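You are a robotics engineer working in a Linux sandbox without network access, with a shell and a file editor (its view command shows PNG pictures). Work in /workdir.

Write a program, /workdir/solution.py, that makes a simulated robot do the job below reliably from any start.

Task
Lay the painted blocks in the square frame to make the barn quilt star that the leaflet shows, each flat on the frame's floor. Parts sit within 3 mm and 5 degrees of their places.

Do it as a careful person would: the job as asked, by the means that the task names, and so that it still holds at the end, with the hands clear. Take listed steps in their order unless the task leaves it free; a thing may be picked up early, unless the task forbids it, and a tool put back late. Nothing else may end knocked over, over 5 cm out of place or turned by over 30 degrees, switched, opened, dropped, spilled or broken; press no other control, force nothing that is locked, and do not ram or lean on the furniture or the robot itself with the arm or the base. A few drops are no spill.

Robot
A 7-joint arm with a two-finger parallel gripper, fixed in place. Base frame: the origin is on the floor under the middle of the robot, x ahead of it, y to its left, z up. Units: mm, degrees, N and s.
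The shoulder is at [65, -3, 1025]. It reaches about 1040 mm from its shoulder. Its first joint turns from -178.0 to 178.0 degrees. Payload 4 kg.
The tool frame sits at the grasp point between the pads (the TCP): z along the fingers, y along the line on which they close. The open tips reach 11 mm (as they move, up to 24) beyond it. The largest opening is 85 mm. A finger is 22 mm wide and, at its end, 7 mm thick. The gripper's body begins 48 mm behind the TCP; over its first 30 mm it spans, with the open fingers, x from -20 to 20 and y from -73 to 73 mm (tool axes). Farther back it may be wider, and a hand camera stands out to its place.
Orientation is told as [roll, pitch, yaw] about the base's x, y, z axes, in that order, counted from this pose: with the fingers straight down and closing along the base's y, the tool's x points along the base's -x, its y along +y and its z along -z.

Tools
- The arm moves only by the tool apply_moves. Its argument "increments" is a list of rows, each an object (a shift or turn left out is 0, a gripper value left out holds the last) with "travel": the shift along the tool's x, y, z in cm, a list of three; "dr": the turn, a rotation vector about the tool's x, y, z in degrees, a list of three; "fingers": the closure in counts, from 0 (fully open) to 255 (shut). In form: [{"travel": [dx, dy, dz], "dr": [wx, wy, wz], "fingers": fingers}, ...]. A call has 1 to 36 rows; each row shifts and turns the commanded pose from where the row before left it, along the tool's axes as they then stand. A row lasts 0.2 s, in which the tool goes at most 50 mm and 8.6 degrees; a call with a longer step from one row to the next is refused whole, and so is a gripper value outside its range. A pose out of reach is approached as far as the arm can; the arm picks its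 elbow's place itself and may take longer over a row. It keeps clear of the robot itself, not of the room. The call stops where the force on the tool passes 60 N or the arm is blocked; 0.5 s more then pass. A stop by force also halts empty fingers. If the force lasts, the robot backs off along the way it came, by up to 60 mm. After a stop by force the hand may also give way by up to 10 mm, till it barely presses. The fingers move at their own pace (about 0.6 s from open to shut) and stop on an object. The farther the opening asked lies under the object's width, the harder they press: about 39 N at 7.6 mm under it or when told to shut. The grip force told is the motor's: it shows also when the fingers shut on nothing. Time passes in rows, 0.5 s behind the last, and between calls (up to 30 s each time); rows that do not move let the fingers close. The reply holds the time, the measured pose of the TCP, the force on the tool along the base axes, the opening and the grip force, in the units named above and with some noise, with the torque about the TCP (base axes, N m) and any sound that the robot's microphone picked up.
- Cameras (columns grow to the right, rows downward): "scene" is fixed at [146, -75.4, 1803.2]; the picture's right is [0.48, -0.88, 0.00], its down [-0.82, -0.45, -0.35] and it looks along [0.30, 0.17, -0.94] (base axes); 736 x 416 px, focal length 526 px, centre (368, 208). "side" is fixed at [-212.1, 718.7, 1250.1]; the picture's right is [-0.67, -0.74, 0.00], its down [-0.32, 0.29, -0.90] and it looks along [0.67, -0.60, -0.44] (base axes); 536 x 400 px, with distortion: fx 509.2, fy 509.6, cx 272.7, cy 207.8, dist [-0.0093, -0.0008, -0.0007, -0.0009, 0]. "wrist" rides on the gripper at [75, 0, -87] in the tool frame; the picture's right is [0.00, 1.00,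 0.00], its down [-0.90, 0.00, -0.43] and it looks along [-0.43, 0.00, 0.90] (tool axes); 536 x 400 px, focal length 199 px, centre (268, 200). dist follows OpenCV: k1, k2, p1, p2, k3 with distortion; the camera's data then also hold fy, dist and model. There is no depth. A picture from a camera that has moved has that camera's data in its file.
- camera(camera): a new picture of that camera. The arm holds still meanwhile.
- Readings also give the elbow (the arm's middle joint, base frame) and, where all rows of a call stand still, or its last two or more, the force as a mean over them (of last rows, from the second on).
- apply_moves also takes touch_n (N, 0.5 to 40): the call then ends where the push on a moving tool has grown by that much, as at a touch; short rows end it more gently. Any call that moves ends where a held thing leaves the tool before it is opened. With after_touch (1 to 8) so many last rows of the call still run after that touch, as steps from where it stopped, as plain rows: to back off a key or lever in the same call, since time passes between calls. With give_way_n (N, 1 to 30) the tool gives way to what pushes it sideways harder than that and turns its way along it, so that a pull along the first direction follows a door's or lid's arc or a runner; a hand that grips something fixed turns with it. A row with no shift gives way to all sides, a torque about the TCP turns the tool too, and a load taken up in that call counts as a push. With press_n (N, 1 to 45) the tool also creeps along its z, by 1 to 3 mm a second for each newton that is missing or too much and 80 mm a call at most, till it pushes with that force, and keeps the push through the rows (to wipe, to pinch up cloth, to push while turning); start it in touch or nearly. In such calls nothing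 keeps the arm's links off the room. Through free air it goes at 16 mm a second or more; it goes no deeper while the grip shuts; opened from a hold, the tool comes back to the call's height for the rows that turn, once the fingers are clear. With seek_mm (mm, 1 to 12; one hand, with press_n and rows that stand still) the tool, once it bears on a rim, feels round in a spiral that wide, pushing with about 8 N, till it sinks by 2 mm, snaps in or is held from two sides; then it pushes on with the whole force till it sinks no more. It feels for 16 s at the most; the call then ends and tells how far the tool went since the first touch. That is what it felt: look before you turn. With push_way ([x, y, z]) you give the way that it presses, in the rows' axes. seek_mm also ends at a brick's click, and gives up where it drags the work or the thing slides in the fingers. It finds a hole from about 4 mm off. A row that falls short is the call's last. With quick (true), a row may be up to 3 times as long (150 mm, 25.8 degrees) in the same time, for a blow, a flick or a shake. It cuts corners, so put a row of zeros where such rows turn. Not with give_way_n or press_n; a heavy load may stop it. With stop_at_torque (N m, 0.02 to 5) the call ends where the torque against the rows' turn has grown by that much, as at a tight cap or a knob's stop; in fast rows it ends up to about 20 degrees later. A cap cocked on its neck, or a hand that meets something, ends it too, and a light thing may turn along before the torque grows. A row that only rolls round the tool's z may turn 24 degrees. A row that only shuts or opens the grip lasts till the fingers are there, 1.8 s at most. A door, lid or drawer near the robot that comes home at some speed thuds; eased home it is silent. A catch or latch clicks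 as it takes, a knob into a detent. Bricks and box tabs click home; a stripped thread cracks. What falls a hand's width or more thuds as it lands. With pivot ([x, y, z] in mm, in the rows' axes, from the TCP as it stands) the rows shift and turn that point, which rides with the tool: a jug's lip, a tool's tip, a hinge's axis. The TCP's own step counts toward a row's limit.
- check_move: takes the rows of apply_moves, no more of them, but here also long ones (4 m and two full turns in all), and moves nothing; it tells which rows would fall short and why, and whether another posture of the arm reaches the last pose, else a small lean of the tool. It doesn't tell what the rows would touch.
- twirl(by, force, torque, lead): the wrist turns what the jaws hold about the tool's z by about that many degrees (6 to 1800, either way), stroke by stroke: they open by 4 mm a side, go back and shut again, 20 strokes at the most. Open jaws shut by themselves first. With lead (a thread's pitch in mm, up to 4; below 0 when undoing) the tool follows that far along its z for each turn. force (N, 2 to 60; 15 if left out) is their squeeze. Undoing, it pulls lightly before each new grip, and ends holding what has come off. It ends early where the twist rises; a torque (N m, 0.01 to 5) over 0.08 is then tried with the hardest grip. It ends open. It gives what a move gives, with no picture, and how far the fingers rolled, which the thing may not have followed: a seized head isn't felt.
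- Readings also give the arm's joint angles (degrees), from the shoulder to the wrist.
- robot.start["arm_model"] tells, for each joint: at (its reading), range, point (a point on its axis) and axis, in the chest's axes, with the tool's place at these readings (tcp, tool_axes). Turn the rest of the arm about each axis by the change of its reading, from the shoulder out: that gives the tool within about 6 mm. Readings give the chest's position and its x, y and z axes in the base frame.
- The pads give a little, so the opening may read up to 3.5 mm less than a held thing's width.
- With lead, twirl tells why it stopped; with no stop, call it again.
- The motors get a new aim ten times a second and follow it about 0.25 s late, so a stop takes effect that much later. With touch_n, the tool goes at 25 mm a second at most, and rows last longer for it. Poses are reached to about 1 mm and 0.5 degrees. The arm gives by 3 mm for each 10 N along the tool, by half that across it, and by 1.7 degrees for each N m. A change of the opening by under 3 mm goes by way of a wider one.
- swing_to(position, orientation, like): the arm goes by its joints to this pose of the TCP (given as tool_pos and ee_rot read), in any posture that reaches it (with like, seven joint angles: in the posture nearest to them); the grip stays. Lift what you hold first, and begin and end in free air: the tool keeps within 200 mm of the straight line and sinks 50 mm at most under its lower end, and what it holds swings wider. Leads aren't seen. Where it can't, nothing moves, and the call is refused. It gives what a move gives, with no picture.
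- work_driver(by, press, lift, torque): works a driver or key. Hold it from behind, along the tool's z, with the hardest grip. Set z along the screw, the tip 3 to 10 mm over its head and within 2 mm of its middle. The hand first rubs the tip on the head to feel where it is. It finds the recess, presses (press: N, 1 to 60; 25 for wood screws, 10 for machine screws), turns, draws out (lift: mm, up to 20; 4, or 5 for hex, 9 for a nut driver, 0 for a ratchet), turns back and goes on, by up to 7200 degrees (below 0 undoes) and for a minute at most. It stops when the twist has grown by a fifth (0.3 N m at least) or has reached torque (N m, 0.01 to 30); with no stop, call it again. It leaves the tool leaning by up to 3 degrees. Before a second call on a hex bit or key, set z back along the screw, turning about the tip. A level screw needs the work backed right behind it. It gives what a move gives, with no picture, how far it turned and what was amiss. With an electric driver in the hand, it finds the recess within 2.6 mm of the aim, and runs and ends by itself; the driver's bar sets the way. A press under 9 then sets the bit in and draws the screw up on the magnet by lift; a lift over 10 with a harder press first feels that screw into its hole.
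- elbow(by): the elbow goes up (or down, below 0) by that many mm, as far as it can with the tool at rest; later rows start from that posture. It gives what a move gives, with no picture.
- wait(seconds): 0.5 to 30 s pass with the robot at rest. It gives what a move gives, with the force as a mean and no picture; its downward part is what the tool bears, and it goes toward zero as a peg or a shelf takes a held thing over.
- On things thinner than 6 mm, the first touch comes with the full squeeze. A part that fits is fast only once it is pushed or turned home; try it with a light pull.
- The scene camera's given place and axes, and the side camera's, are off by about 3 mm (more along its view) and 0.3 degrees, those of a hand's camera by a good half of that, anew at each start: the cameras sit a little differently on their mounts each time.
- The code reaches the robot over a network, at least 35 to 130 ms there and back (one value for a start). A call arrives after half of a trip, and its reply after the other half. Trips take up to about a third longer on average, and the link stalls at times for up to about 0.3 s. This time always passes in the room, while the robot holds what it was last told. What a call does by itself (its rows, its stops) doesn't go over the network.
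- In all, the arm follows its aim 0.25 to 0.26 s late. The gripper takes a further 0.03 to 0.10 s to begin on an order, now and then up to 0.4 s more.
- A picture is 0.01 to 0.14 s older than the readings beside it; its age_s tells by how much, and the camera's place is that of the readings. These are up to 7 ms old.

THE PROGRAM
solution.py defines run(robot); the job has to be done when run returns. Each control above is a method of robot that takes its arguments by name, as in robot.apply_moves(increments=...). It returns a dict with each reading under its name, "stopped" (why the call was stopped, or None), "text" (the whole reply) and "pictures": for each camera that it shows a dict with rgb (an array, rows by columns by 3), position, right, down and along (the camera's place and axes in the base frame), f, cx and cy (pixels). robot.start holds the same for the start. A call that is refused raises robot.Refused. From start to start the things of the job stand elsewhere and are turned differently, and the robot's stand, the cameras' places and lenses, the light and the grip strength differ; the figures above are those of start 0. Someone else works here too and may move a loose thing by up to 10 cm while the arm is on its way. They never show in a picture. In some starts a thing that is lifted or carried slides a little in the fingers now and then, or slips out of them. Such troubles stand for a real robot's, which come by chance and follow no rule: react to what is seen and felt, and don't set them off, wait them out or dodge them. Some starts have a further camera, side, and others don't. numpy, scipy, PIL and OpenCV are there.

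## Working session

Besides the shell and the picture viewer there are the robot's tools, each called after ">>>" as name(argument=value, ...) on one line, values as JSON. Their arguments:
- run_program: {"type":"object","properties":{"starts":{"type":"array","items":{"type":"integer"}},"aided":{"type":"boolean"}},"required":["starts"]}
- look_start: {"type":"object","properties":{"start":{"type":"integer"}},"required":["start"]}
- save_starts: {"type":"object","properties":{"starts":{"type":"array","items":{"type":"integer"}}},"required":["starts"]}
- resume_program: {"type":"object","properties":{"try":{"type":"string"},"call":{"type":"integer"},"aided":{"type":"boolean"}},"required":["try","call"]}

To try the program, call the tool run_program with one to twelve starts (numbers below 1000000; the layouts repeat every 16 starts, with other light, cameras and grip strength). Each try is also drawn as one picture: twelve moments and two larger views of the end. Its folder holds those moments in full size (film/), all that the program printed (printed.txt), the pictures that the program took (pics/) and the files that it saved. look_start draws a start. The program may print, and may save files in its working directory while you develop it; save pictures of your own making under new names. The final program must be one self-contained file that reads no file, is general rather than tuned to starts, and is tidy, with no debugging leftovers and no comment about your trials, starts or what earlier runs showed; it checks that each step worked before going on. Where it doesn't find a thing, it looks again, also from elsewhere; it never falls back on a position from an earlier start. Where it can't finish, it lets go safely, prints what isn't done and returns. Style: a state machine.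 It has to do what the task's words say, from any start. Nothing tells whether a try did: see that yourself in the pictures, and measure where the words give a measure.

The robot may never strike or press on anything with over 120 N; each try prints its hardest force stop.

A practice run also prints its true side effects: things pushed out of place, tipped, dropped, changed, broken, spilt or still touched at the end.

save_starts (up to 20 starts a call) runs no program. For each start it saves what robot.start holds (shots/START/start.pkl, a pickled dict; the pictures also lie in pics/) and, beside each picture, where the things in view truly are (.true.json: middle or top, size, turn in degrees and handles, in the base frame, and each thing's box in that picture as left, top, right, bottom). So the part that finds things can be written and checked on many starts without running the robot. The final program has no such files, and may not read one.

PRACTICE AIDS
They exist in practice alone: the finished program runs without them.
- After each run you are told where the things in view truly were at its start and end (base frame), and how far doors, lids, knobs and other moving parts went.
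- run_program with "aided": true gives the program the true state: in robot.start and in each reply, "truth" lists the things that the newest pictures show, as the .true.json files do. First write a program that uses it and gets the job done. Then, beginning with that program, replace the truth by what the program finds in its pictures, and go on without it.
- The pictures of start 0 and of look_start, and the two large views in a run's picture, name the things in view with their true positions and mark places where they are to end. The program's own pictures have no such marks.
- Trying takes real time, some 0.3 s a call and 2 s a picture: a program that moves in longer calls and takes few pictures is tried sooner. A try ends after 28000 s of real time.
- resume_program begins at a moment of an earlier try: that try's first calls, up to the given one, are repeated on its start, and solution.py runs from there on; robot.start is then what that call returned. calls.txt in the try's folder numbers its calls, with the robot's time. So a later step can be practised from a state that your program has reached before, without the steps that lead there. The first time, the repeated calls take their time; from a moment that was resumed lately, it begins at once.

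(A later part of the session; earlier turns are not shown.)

```bash
cd /workdir; ls; ls dev runs; cat dev/lib.py; cat dev/v0.py
```

```text
dev
pics
runs
shots
solution.py
start0
v
dev:
lib.py
showlog.py
t1.py
t2.py
t3.py
t4.py
t5.py
t6.py
v0.py

runs:
002_start2
003_start0
004_start0
005_start1
006_start0
006_start3
006_start5
007_start5
008_start3
009_start4
009_start9
import numpy as np, pickle, time
from scipy.spatial.transform import Rotation as Rot
R0=np.diag([-1.,1,-1])
def Rof(e): return Rot.from_euler('xyz',e,degrees=True).as_matrix()@R0
def wrap(a,p=360.): return (a+p/2)%p-p/2
class Arm:
    def __init__(s,robot):
        s.r=robot; s.last=robot.start; s.log=[]
        s.p=np.array(s.last['tool_pos'],float); s.yaw=s.last['ee_rot'][2]
    def rec(s,tag,o):
        s.last=o; s.log.append((tag,dict(o,cmd=(s.p.copy(),s.yaw))))
        e=np.array(o['tool_pos'])-s.p
        if 0: print(tag,o['clock'],'cmd',np.round(s.p,1),round(s.yaw,1),'err',np.round(e,1),o['ee_rot'][:2],round(wrap(o['ee_rot'][2]-s.yaw),1),'F',o['contact_force'],o['opening'],o['gripper_force'],(o['stopped'] or '')[:30])
        return o
    def phi(s,p,yaw): return wrap(180+yaw-np.degrees(np.arctan2(p[1],p[0]-60)))
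    def go(s,p,yaw=None,fingers=None,tag='go',step=40,still=1,**kw):
        if yaw is None: yaw=s.yaw
        p0=s.p.copy(); y0=s.yaw; Ra=Rof([0,0,y0]); p=np.array(p,float)
        az0=np.degrees(np.arctan2(p0[1],p0[0]-60)); az1=np.degrees(np.arctan2(p[1],p[0]-60))
        f0=s.phi(p0,y0); j7=s.last['joint angles'][6]; f0=j7+wrap(f0-j7)
        dy=s.phi(p,yaw)-f0+az1-az0
        n=int(max(1,np.ceil(np.linalg.norm(p-p0)/step),np.ceil(abs(dy)/8)))
        rows=[];pa=p0
        for i in range(1,n+1):
            t=i/n; pb=p0+(p-p0)*t; Rb=Rof([0,0,y0+dy*t])
            row=dict(travel=(Ra.T@(pb-pa)/10).tolist(),dr=Rot.from_matrix(Ra.T@Rb).as_rotvec(degrees=True).tolist())
            if fingers is not None: row['fingers']=fingers
            rows.append(row); pa,Ra=pb,Rb
        rows+=[{'travel':[0,0,0]}]*still
        while rows:
            o=s.r.apply_moves(increments=rows[:36],**kw); rows=rows[36:]
            if o['stopped']: break
        s.p=p; s.yaw=yaw
        if o['stopped']:
            d=(p-p0)/np.linalg.norm(p-p0); s.p=p0+d*((np.array(o['tool_pos'])-p0)@d)
            if 'measured one' in o['stopped']: s.p=np.array(o['tool_pos']); s.yaw=o['ee_rot'][2]
        return s.rec(tag,o)
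    def turn(s,rv,d=(0,0,0)):
        n=4; rows=[dict(dr=(np.array(rv)/n).tolist())]*n+[{'travel':[0,0,0]}]
        return s.rec('turn',s.r.apply_moves(increments=rows))
    def by(s,d,**kw): return s.go(s.p+d,**kw)
    def cam(s,c='wrist',tag='cam'):
        o=s.r.camera(camera=c)
        s.log.append((tag,dict(s.last,**{k:v for k,v in o.items() if k in('pictures','truth')}))); return o
    def grip(s,n,tag='grip'):
        return s.rec(tag,s.r.apply_moves(increments=[{'fingers':n}]))
    def save(s,name='log.pkl'):
        pickle.dump(s.log,open(name,'wb'))

def ext(w): return np.interp(w,[0,18,25,32,38,45,52,65.5,85],[23.8,24.4,23.9,23.3,22.7,21.7,20.7,17.2,10.7])
def cnt(w): return int(round(np.interp(w,[0,18.4,25.2,32.1,38,45.4,52,65.5,85],[255,200,180,160,140,120,100,60,0])))
import numpy as np, cv2, pickle
from scipy.spatial.transform import Rotation as Rot
from scipy.optimize import least_squares
R0=np.diag([-1.,1,-1])
def Rof(e): return Rot.from_euler('xyz',e,degrees=True).as_matrix()@R0
def Rz(a): return Rot.from_euler('z',a,degrees=True).as_matrix()
class V:
    def __init__(s,o,cam='wrist'):
        p=o['pictures'][cam]; s.o=o; s.rgb=p['rgb']; s.f=p['f']; s.c=np.array([p['cx'],p['cy']])
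        s.C0=np.array(p['position'],float); A=np.array([p['right'],p['down'],p['along']],float)
        u,_,vt=np.linalg.svd(A); s.A0=u@vt; s.fix(np.zeros(6)); s.im=s.rgb.astype(np.float32)
    def fix(s,d):
        s.C=s.C0+s.A0.T@d[:3]; s.A=Rot.from_rotvec(d[3:],degrees=True).as_matrix().T@s.A0
    def proj(s,P):
        q=(P-s.C)@s.A.T; return q[...,:2]/q[...,2:]*s.f+s.c-0.5
def measure(v,P,T,r):
    uv=v.proj(P); t=v.proj(P+T*0.1)-uv; t/=np.linalg.norm(t,axis=1,keepdims=True); n=np.c_[-t[:,1],t[:,0]]
    s=np.arange(-r-1,r+1.01,0.25)
    prof=0
    for k in(-1,0,1):
        g=(uv[:,None]+n[:,None]*s[None,:,None]+k*t[:,None]).astype(np.float32)
        prof=prof+cv2.remap(v.im,g[...,0],g[...,1],cv2.INTER_CUBIC)/3
    G=np.linalg.norm(prof[:,8:]-prof[:,:-8],axis=2); ss=s[4:-4]
    i=np.clip(G.argmax(1),1,len(ss)-2); j=np.arange(len(i))
    a,b,c=G[j,i-1],G[j,i],G[j,i+1]; off=ss[i]+0.25*np.clip(0.5*(a-c)/np.minimum(a-2*b+c,-1e-6),-1,1)
    ok=(b>12)&(uv[:,0]>5)&(uv[:,0]<530)&(uv[:,1]>5)&(uv[:,1]<222)&(abs(off)<r-.3)
    return uv+n*off[:,None],n,ok
```

View /workdir/start0/pics/000_scene.png

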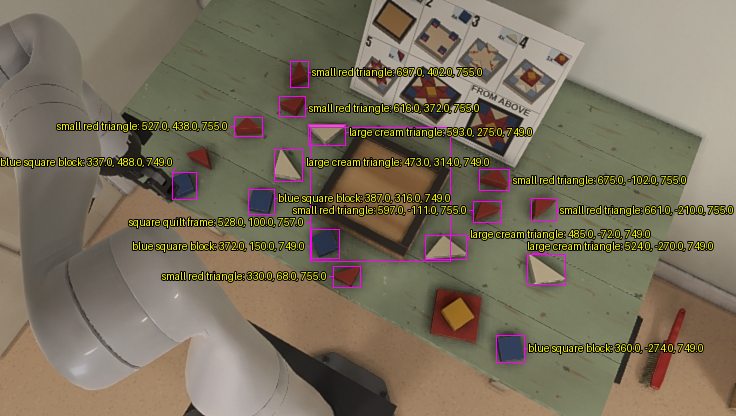

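View /workdir/start0/pics/000_side.png

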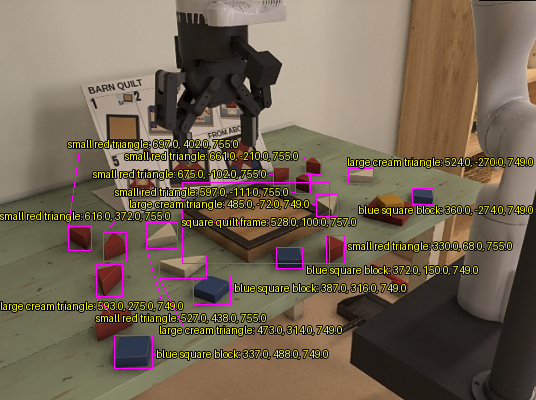

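```bash
cd /workdir; ls v | head -50; ls runs/002_start2 runs/005_start1 runs/005_start1/pics runs/003_start0/pics | head -80; cat solution.py | tail -50
```

```text
a.png
b.png
leaf.png
s0big.png
scenes0.png
scenes1.png
wr.png
runs/002_start2:
pics

runs/003_start0/pics:
000_scene.json
000_scene.png
000_side.json
000_side.png
000_wrist.json
000_wrist.png
002_wrist.json
002_wrist.png

runs/005_start1:
calls.txt
film
film.png
log.pkl
pics
printed.txt
solution.py

runs/005_start1/pics:
000_scene.json
000_scene.png
000_side.json
000_side.png
000_wrist.json
000_wrist.png
        if o['stopped']:
            d=(p-p0)/np.linalg.norm(p-p0); s.p=p0+d*((np.array(o['tool_pos'])-p0)@d)
            if 'measured one' in o['stopped']: s.p=np.array(o['tool_pos']); s.yaw=o['ee_rot'][2]
        return s.rec(tag,o)
    def turn(s,rv,d=(0,0,0)):
        n=4; rows=[dict(dr=(np.array(rv)/n).tolist())]*n+[{'travel':[0,0,0]}]
        return s.rec('turn',s.r.apply_moves(increments=rows))
    def by(s,d,**kw): return s.go(s.p+d,**kw)
    def cam(s,c='wrist',tag='cam'):
        o=s.r.camera(camera=c)
        s.log.append((tag,dict(s.last,**{k:v for k,v in o.items() if k in('pictures','truth')}))); return o
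    def grip(s,n,tag='grip'):
        return s.rec(tag,s.r.apply_moves(increments=[{'fingers':n}]))
    def save(s,name='log.pkl'):
        pickle.dump(s.log,open(name,'wb'))

def ext(w): return np.interp(w,[0,18,25,32,38,45,52,65.5,85],[23.8,24.4,23.9,23.3,22.7,21.7,20.7,17.2,10.7])
def cnt(w): return int(round(np.interp(w,[0,18.4,25.2,32.1,38,45.4,52,65.5,85],[255,200,180,160,140,120,100,60,0])))
def run(robot):
    a=Arm(robot); out=open('out.txt','w')
    T=robot.start['truth']
    P=np.array([t['centre'][:2] for t in T])
    def room(t):
        d=np.linalg.norm(P-t['centre'][:2],axis=1); d[0]-=110; return np.sort(d)[1]-0.2*max(0,np.hypot(*t['centre'][:2])-650)
    t=max([t for t in T if 'red' in t['name']],key=room)
    q=np.array(t['centre'][:2],float)
    def tr(tag):
        o=a.cam(tag=tag)
        return min([t for t in o['truth'] if 'red' in t['name']],key=lambda t:np.hypot(*(t['centre'][:2]-q)))
    def rel(t):
        o=a.last; R=Rof(o['ee_rot']); d=R.T@(np.array(t['centre'])-o['tool_pos'])
        return '[%.1f %.1f %.1f] yaw %.0f tilt %d open %.1f F %.0f'%(*d,wrap(t['yaw']-o['ee_rot'][2]),t['tilt'],o['opening'],o['gripper_force'])
    a.go([*q,880],a.phi(q,0)*-1+0,fingers=cnt(50))
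    for L,under in ((29,30),(29,4),(22,30),(22,4),(33,30)):
        t=tr('hover'); q=np.array(t['centre'][:2],float)
        if t['tilt']>5: print('tilted',t,file=out); break
        y=np.radians(t['yaw']); R=np.array([[np.cos(y),-np.sin(y)],[np.sin(y),np.cos(y)]])
        b=np.radians(157.5); g=q+R@(np.array([29.6,-14.8])+(L-11)*np.array([np.cos(b),np.sin(b)]))
        W=2*L*np.tan(np.radians(22.5))
        yaw=min((t['yaw']+157.5,t['yaw']-22.5),key=lambda y:abs(a.phi(q,y)))
        a.go([*g,812],yaw,fingers=cnt(W+14))
        a.go([*g,770+24-9],yaw,step=4,touch_n=5); print('L',L,'W',round(W,1),'under',under,'\n  before',rel(tr('at')),file=out)
        a.grip(cnt(max(0,W-under))); print('  held',rel(tr('held')),file=out)
        a.by([0,0,40]); print('  lifted',rel(tr('lifted')),file=out)
        for k in range(2):
            a.by([-60,0,0]); a.by([60,0,0]); a.rec('wait',robot.wait(seconds=6)); print('  carried',rel(tr('carried')),file=out)
        a.by([0,0,-34]); a.by([0,0,-10],step=2,touch_n=3,still=0); print('  down',rel(tr('down')),file=out)
        a.grip(cnt(W+8)); print('  released',rel(tr('released')),file=out,flush=True)
        a.by([0,0,60])
    a.save()
```

View /workdir/v/leaf.png

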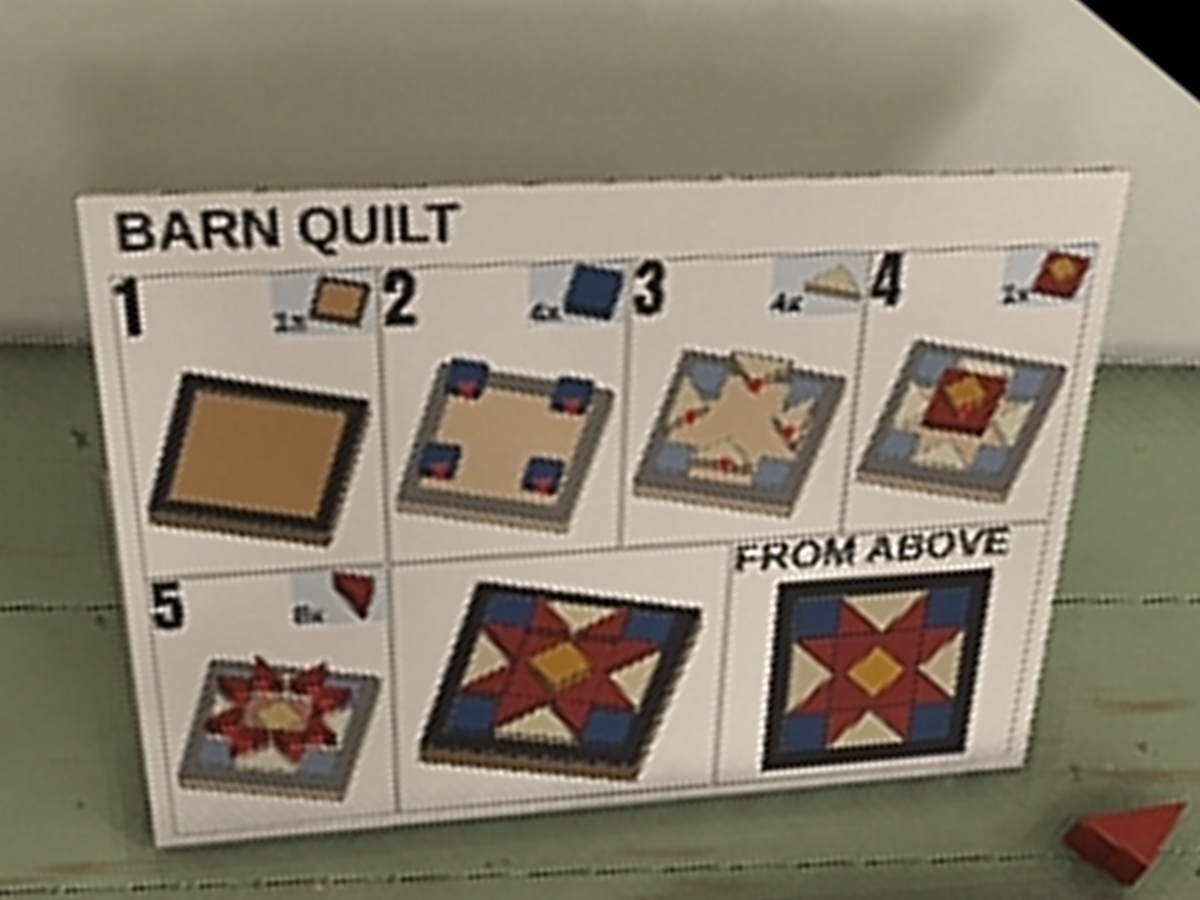

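View /workdir/v/scenes0.png

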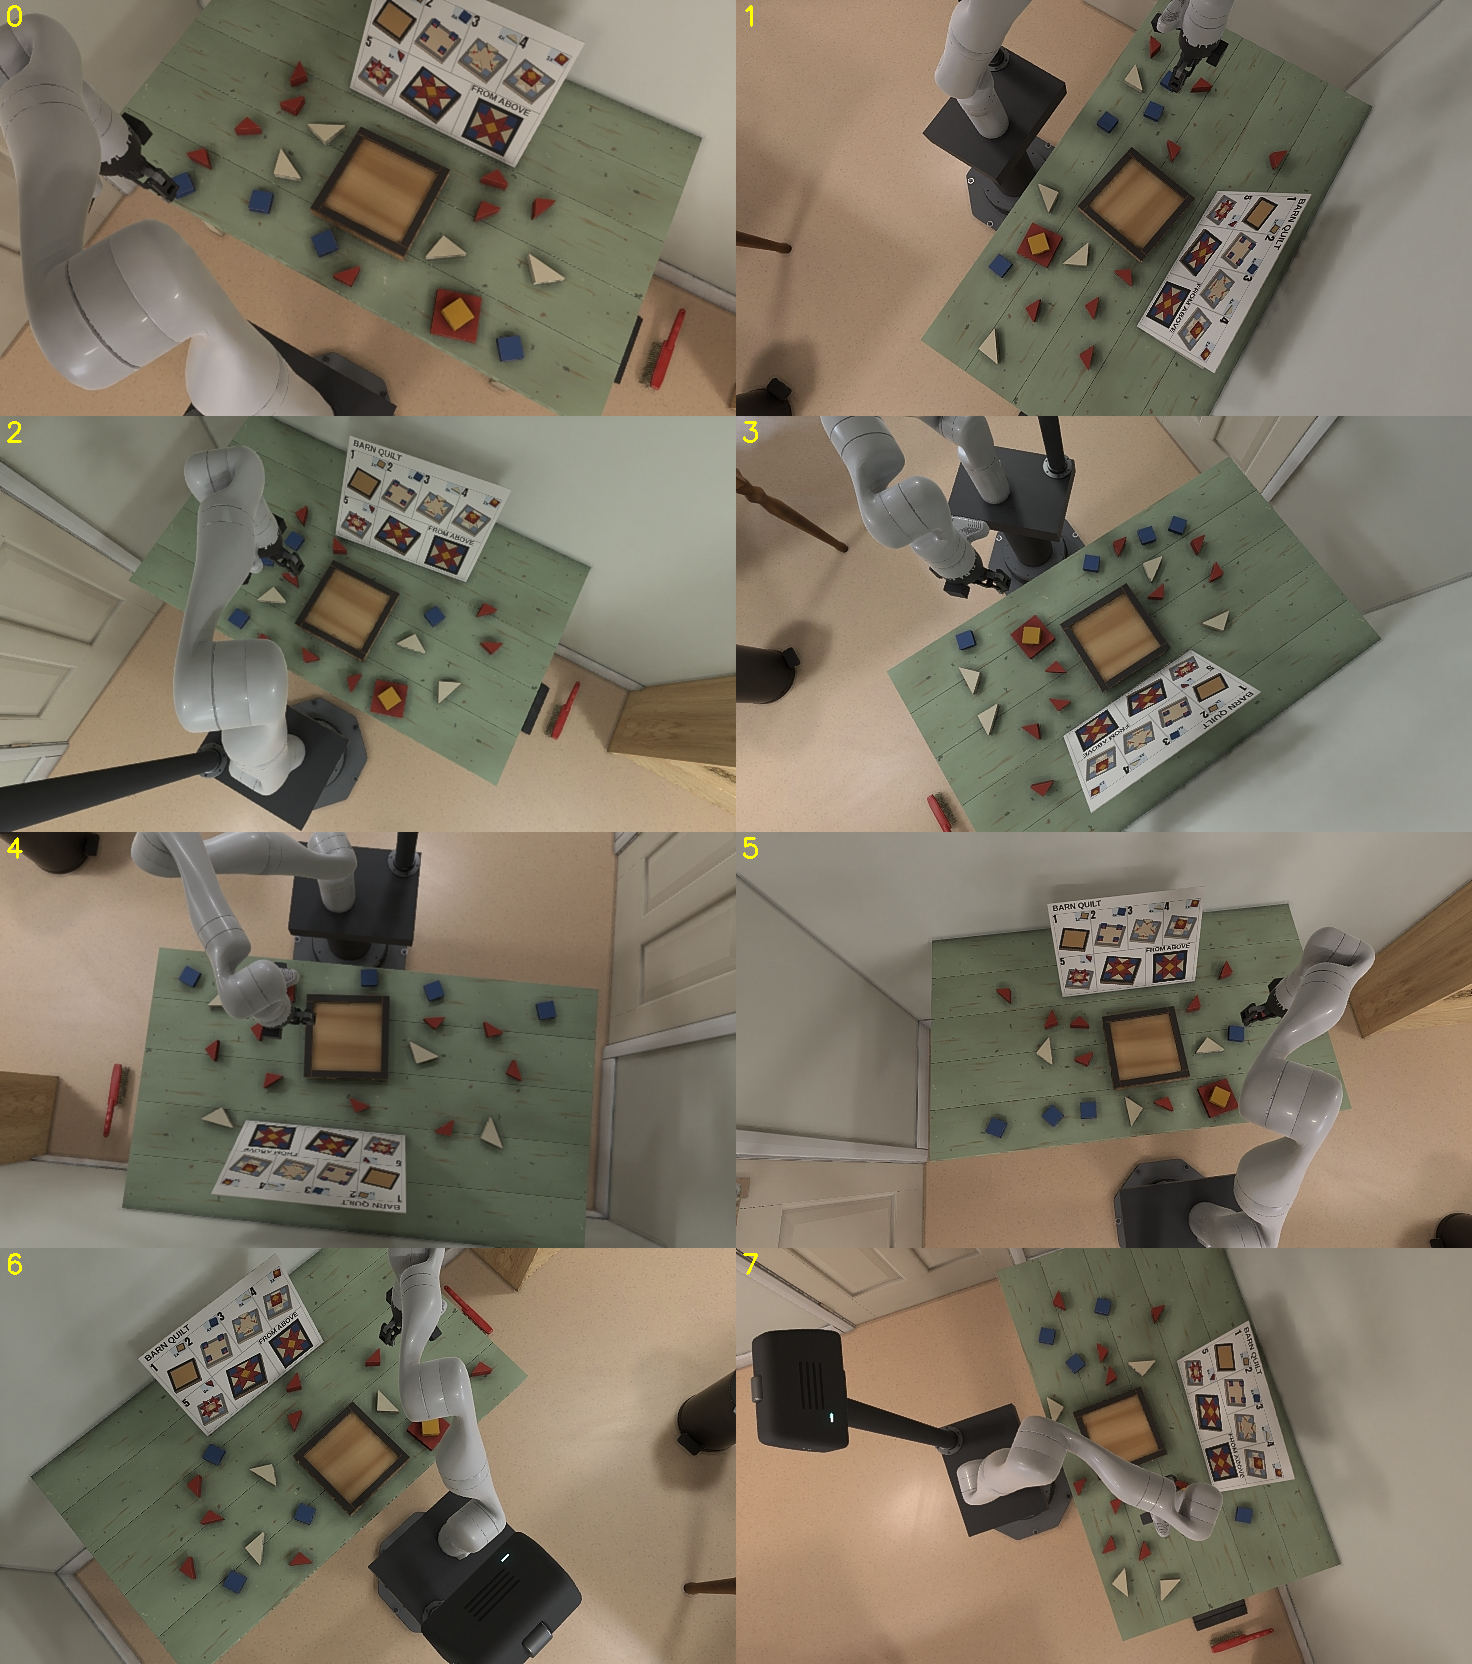

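View /workdir/v/scenes1.png

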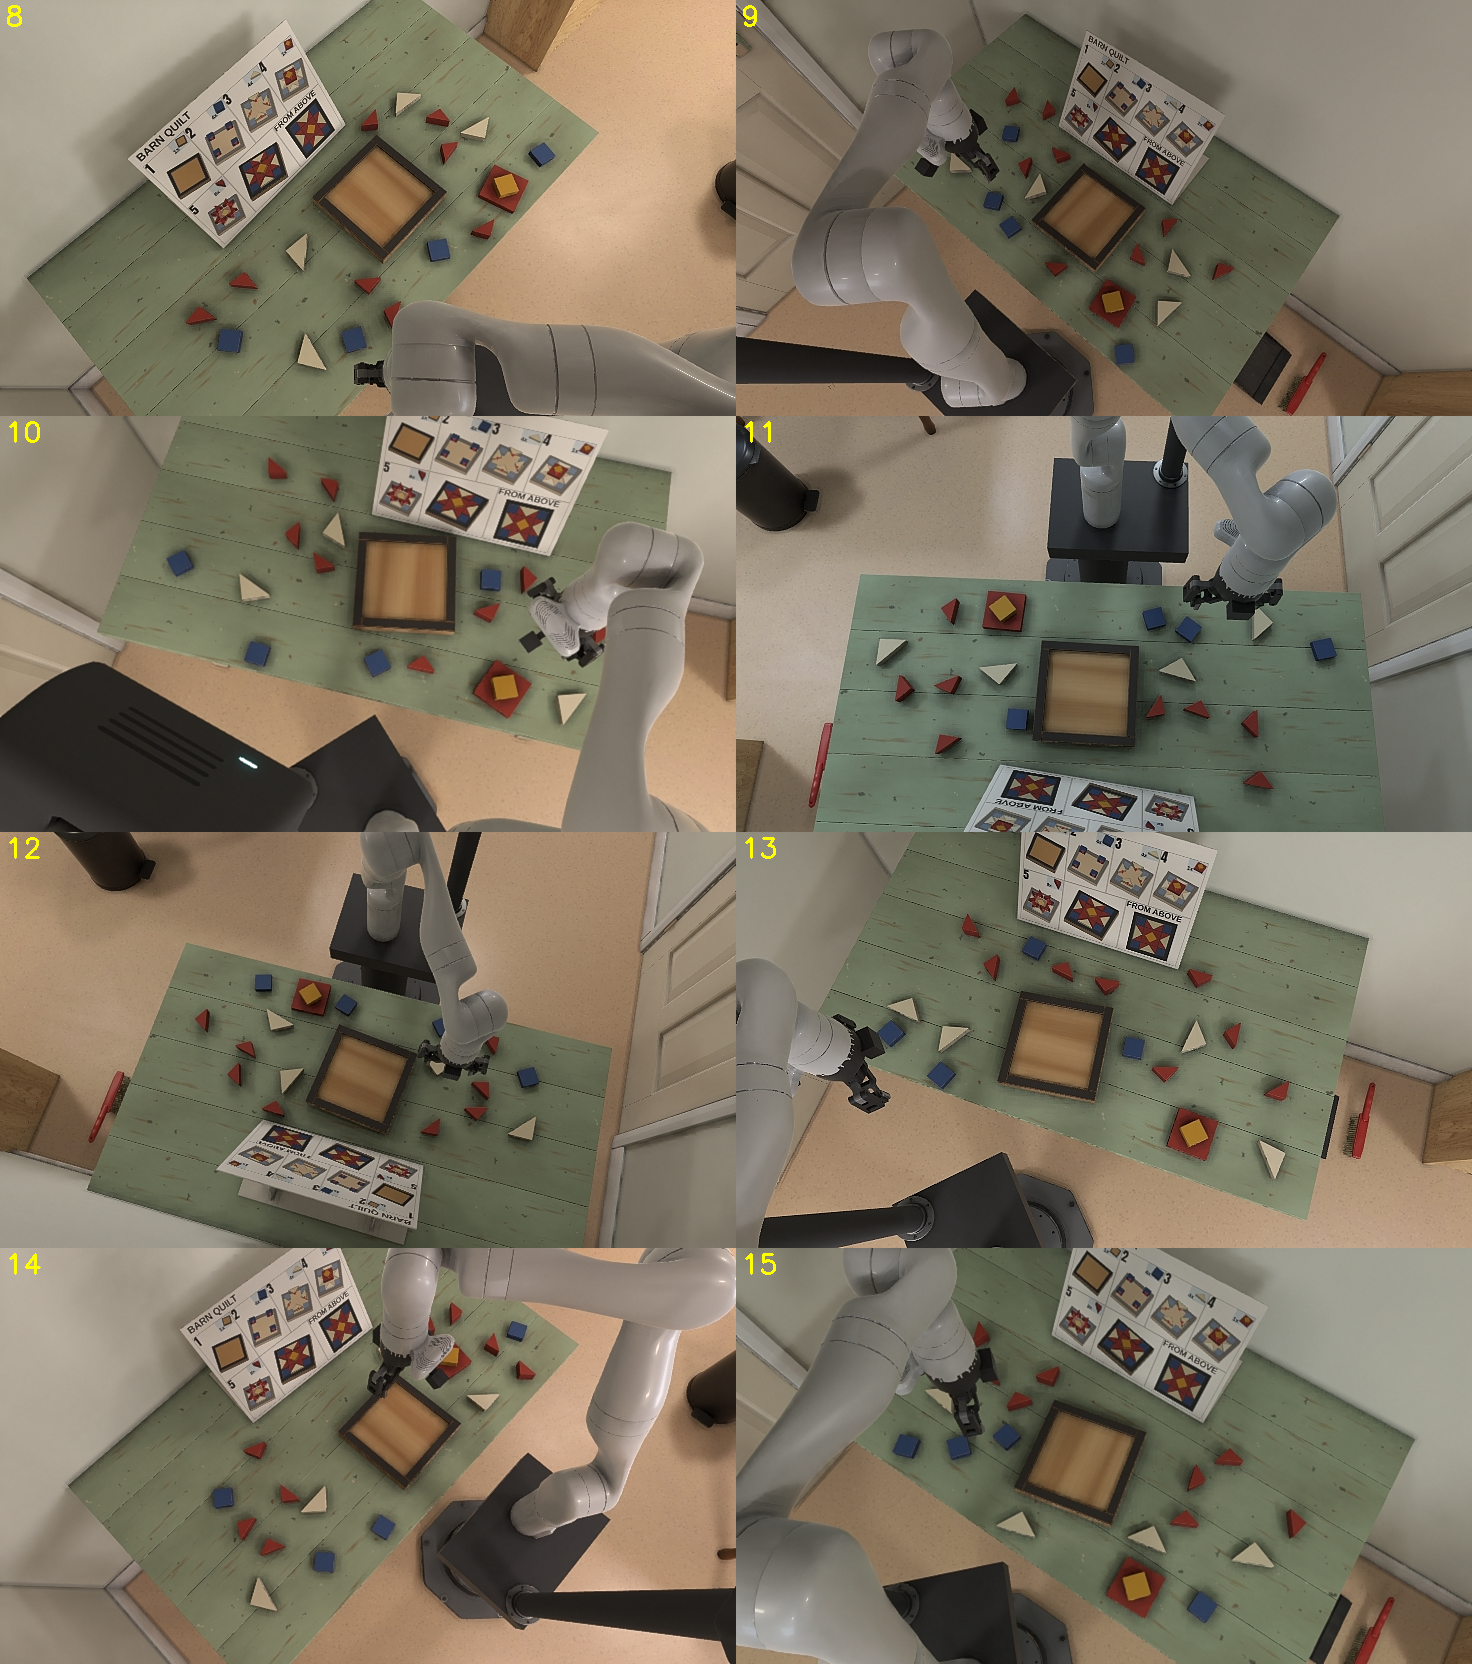

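View /workdir/v/a.png

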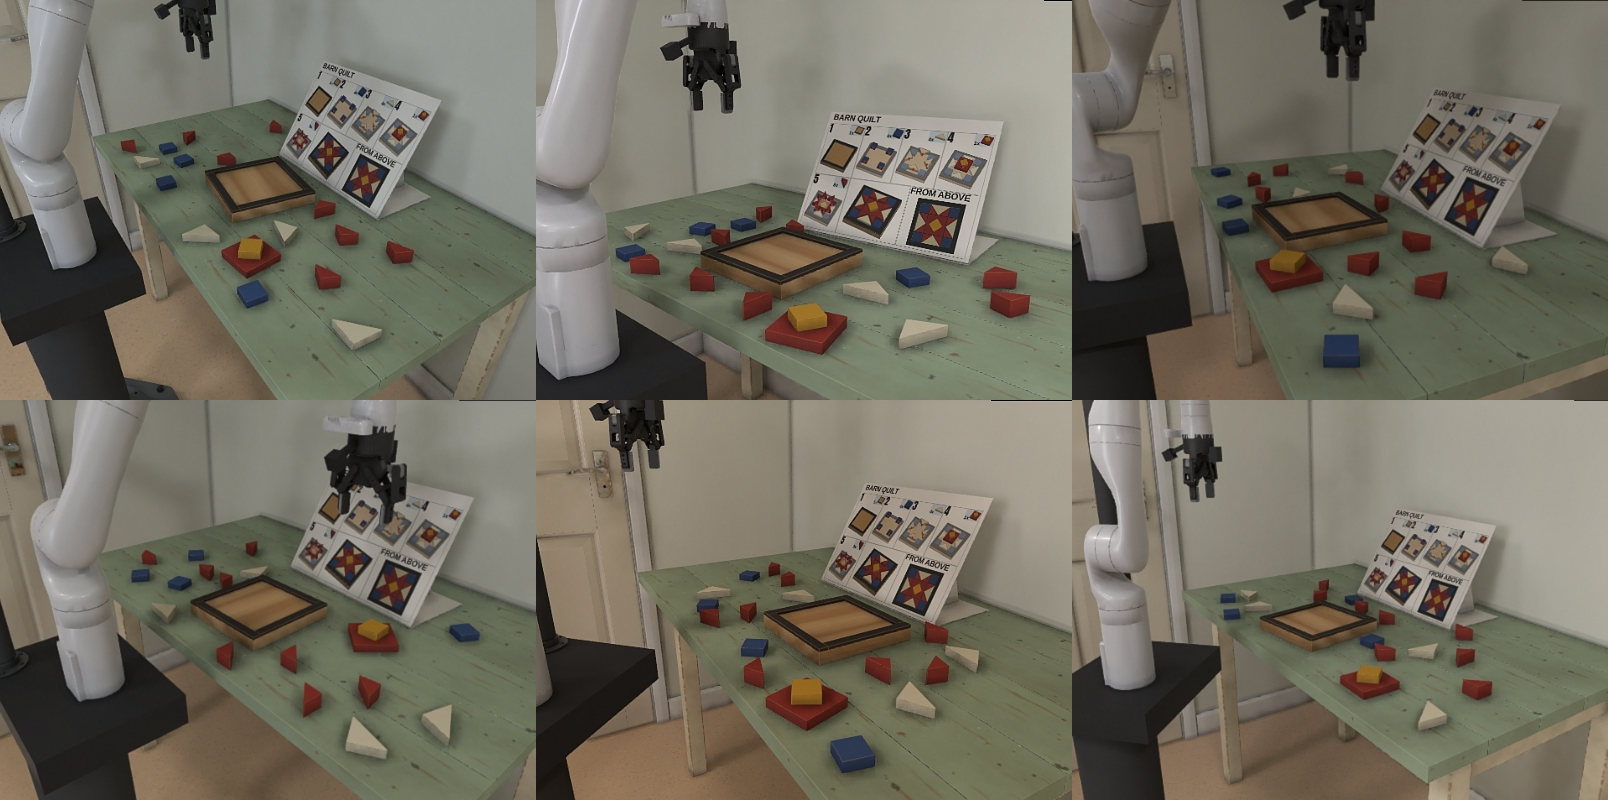

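```bash
cd /workdir; cat > dev/z1.py <<'E'
import pickle,cv2,numpy as np
L=pickle.load(open('runs/006_start3/log.pkl','rb'))
P=[(t,o) for t,o in L if o.get('pictures') and 'wrist' in o['pictures']]
print([(i,t,round(o['tool_pos'][2]),o['opening']) for i,(t,o) in enumerate(P)])
idx=[0,1,9,12,13,22,29,31,33]
ims=[P[i][1]['pictures']['wrist']['rgb'] for i in idx if i<len(P)]
while len(ims)<9: ims.append(ims[0]*0)
cv2.imwrite('v/b.png',np.vstack([np.hstack(ims[i:i+3]) for i in(0,3,6)])[...,::-1])
E
python dev/z1.py
```

```text
[(0, 'survey', 1080, 85.1), (1, 'cal', 900, 85.1), (2, 'cal', 871, 85.1), (3, 'cal', 901, 85.1), (4, 'cal', 870, 85.1), (5, 'cal', 871, 85.1), (6, 'cal', 871, 85.1), (7, 'hover', 871, 64.0), (8, 'near', 800, 64.0), (9, 'at', 772, 64.0), (10, 'held', 772, 44.4), (11, 'lifted', 840, 44.4), (12, 'over', 840, 44.4), (13, 'low', 804, 44.4), (14, 'released', 800, 51.0), (15, 'after', 871, 51.0), (16, 'hover', 870, 63.3), (17, 'near', 800, 63.3), (18, 'at', 772, 63.3), (19, 'held', 772, 43.1), (20, 'lifted', 839, 43.1), (21, 'over', 839, 43.1), (22, 'low', 804, 43.1), (23, 'released', 799, 50.5), (24, 'after', 871, 50.5), (25, 'hover', 870, 50.5), (26, 'near', 814, 50.5), (27, 'at', 789, 50.5), (28, 'held', 789, 30.3), (29, 'lifted', 840, 30.3), (30, 'over', 841, 30.3), (31, 'low', 822, 30.3), (32, 'released', 822, 37.2), (33, 'after', 870, 37.2)]
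```

View /workdir/v/b.png

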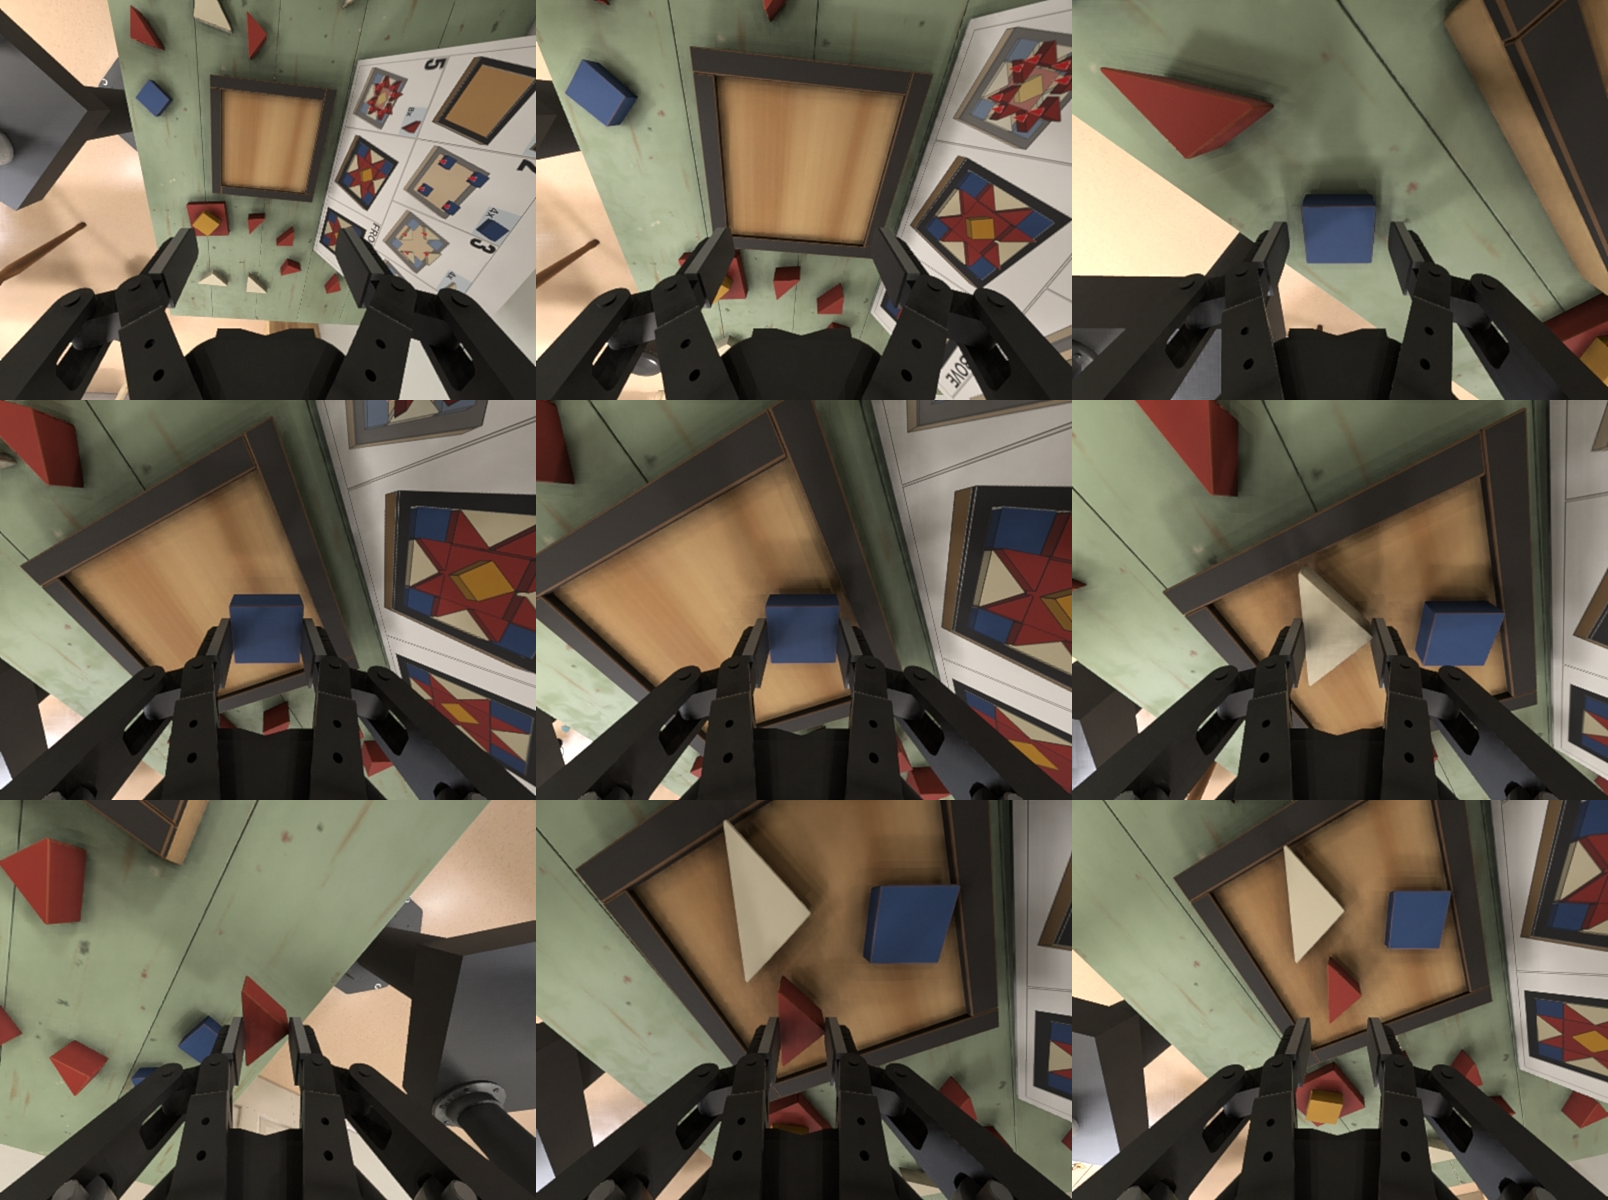

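```bash
cd /workdir; cat > dev/z2.py <<'E'
import pickle,cv2,numpy as np
L=pickle.load(open('runs/006_start3/log.pkl','rb'))
P=[o['pictures']['wrist']['rgb'] for t,o in L if o.get('pictures') and 'wrist' in o['pictures']]
def z(i,x,y,w=130,h=100): return cv2.resize(P[i][y:y+h,x:x+w],None,fx=6,fy=6,interpolation=cv2.INTER_NEAREST)
cv2.imwrite('v/b.png',np.vstack([np.hstack([z(31,205,170),z(31,370,100)]),np.hstack([z(31,30,30),z(13,205,180)])])[...,::-1])
E
python dev/z2.py
```

```text
(no output)
```

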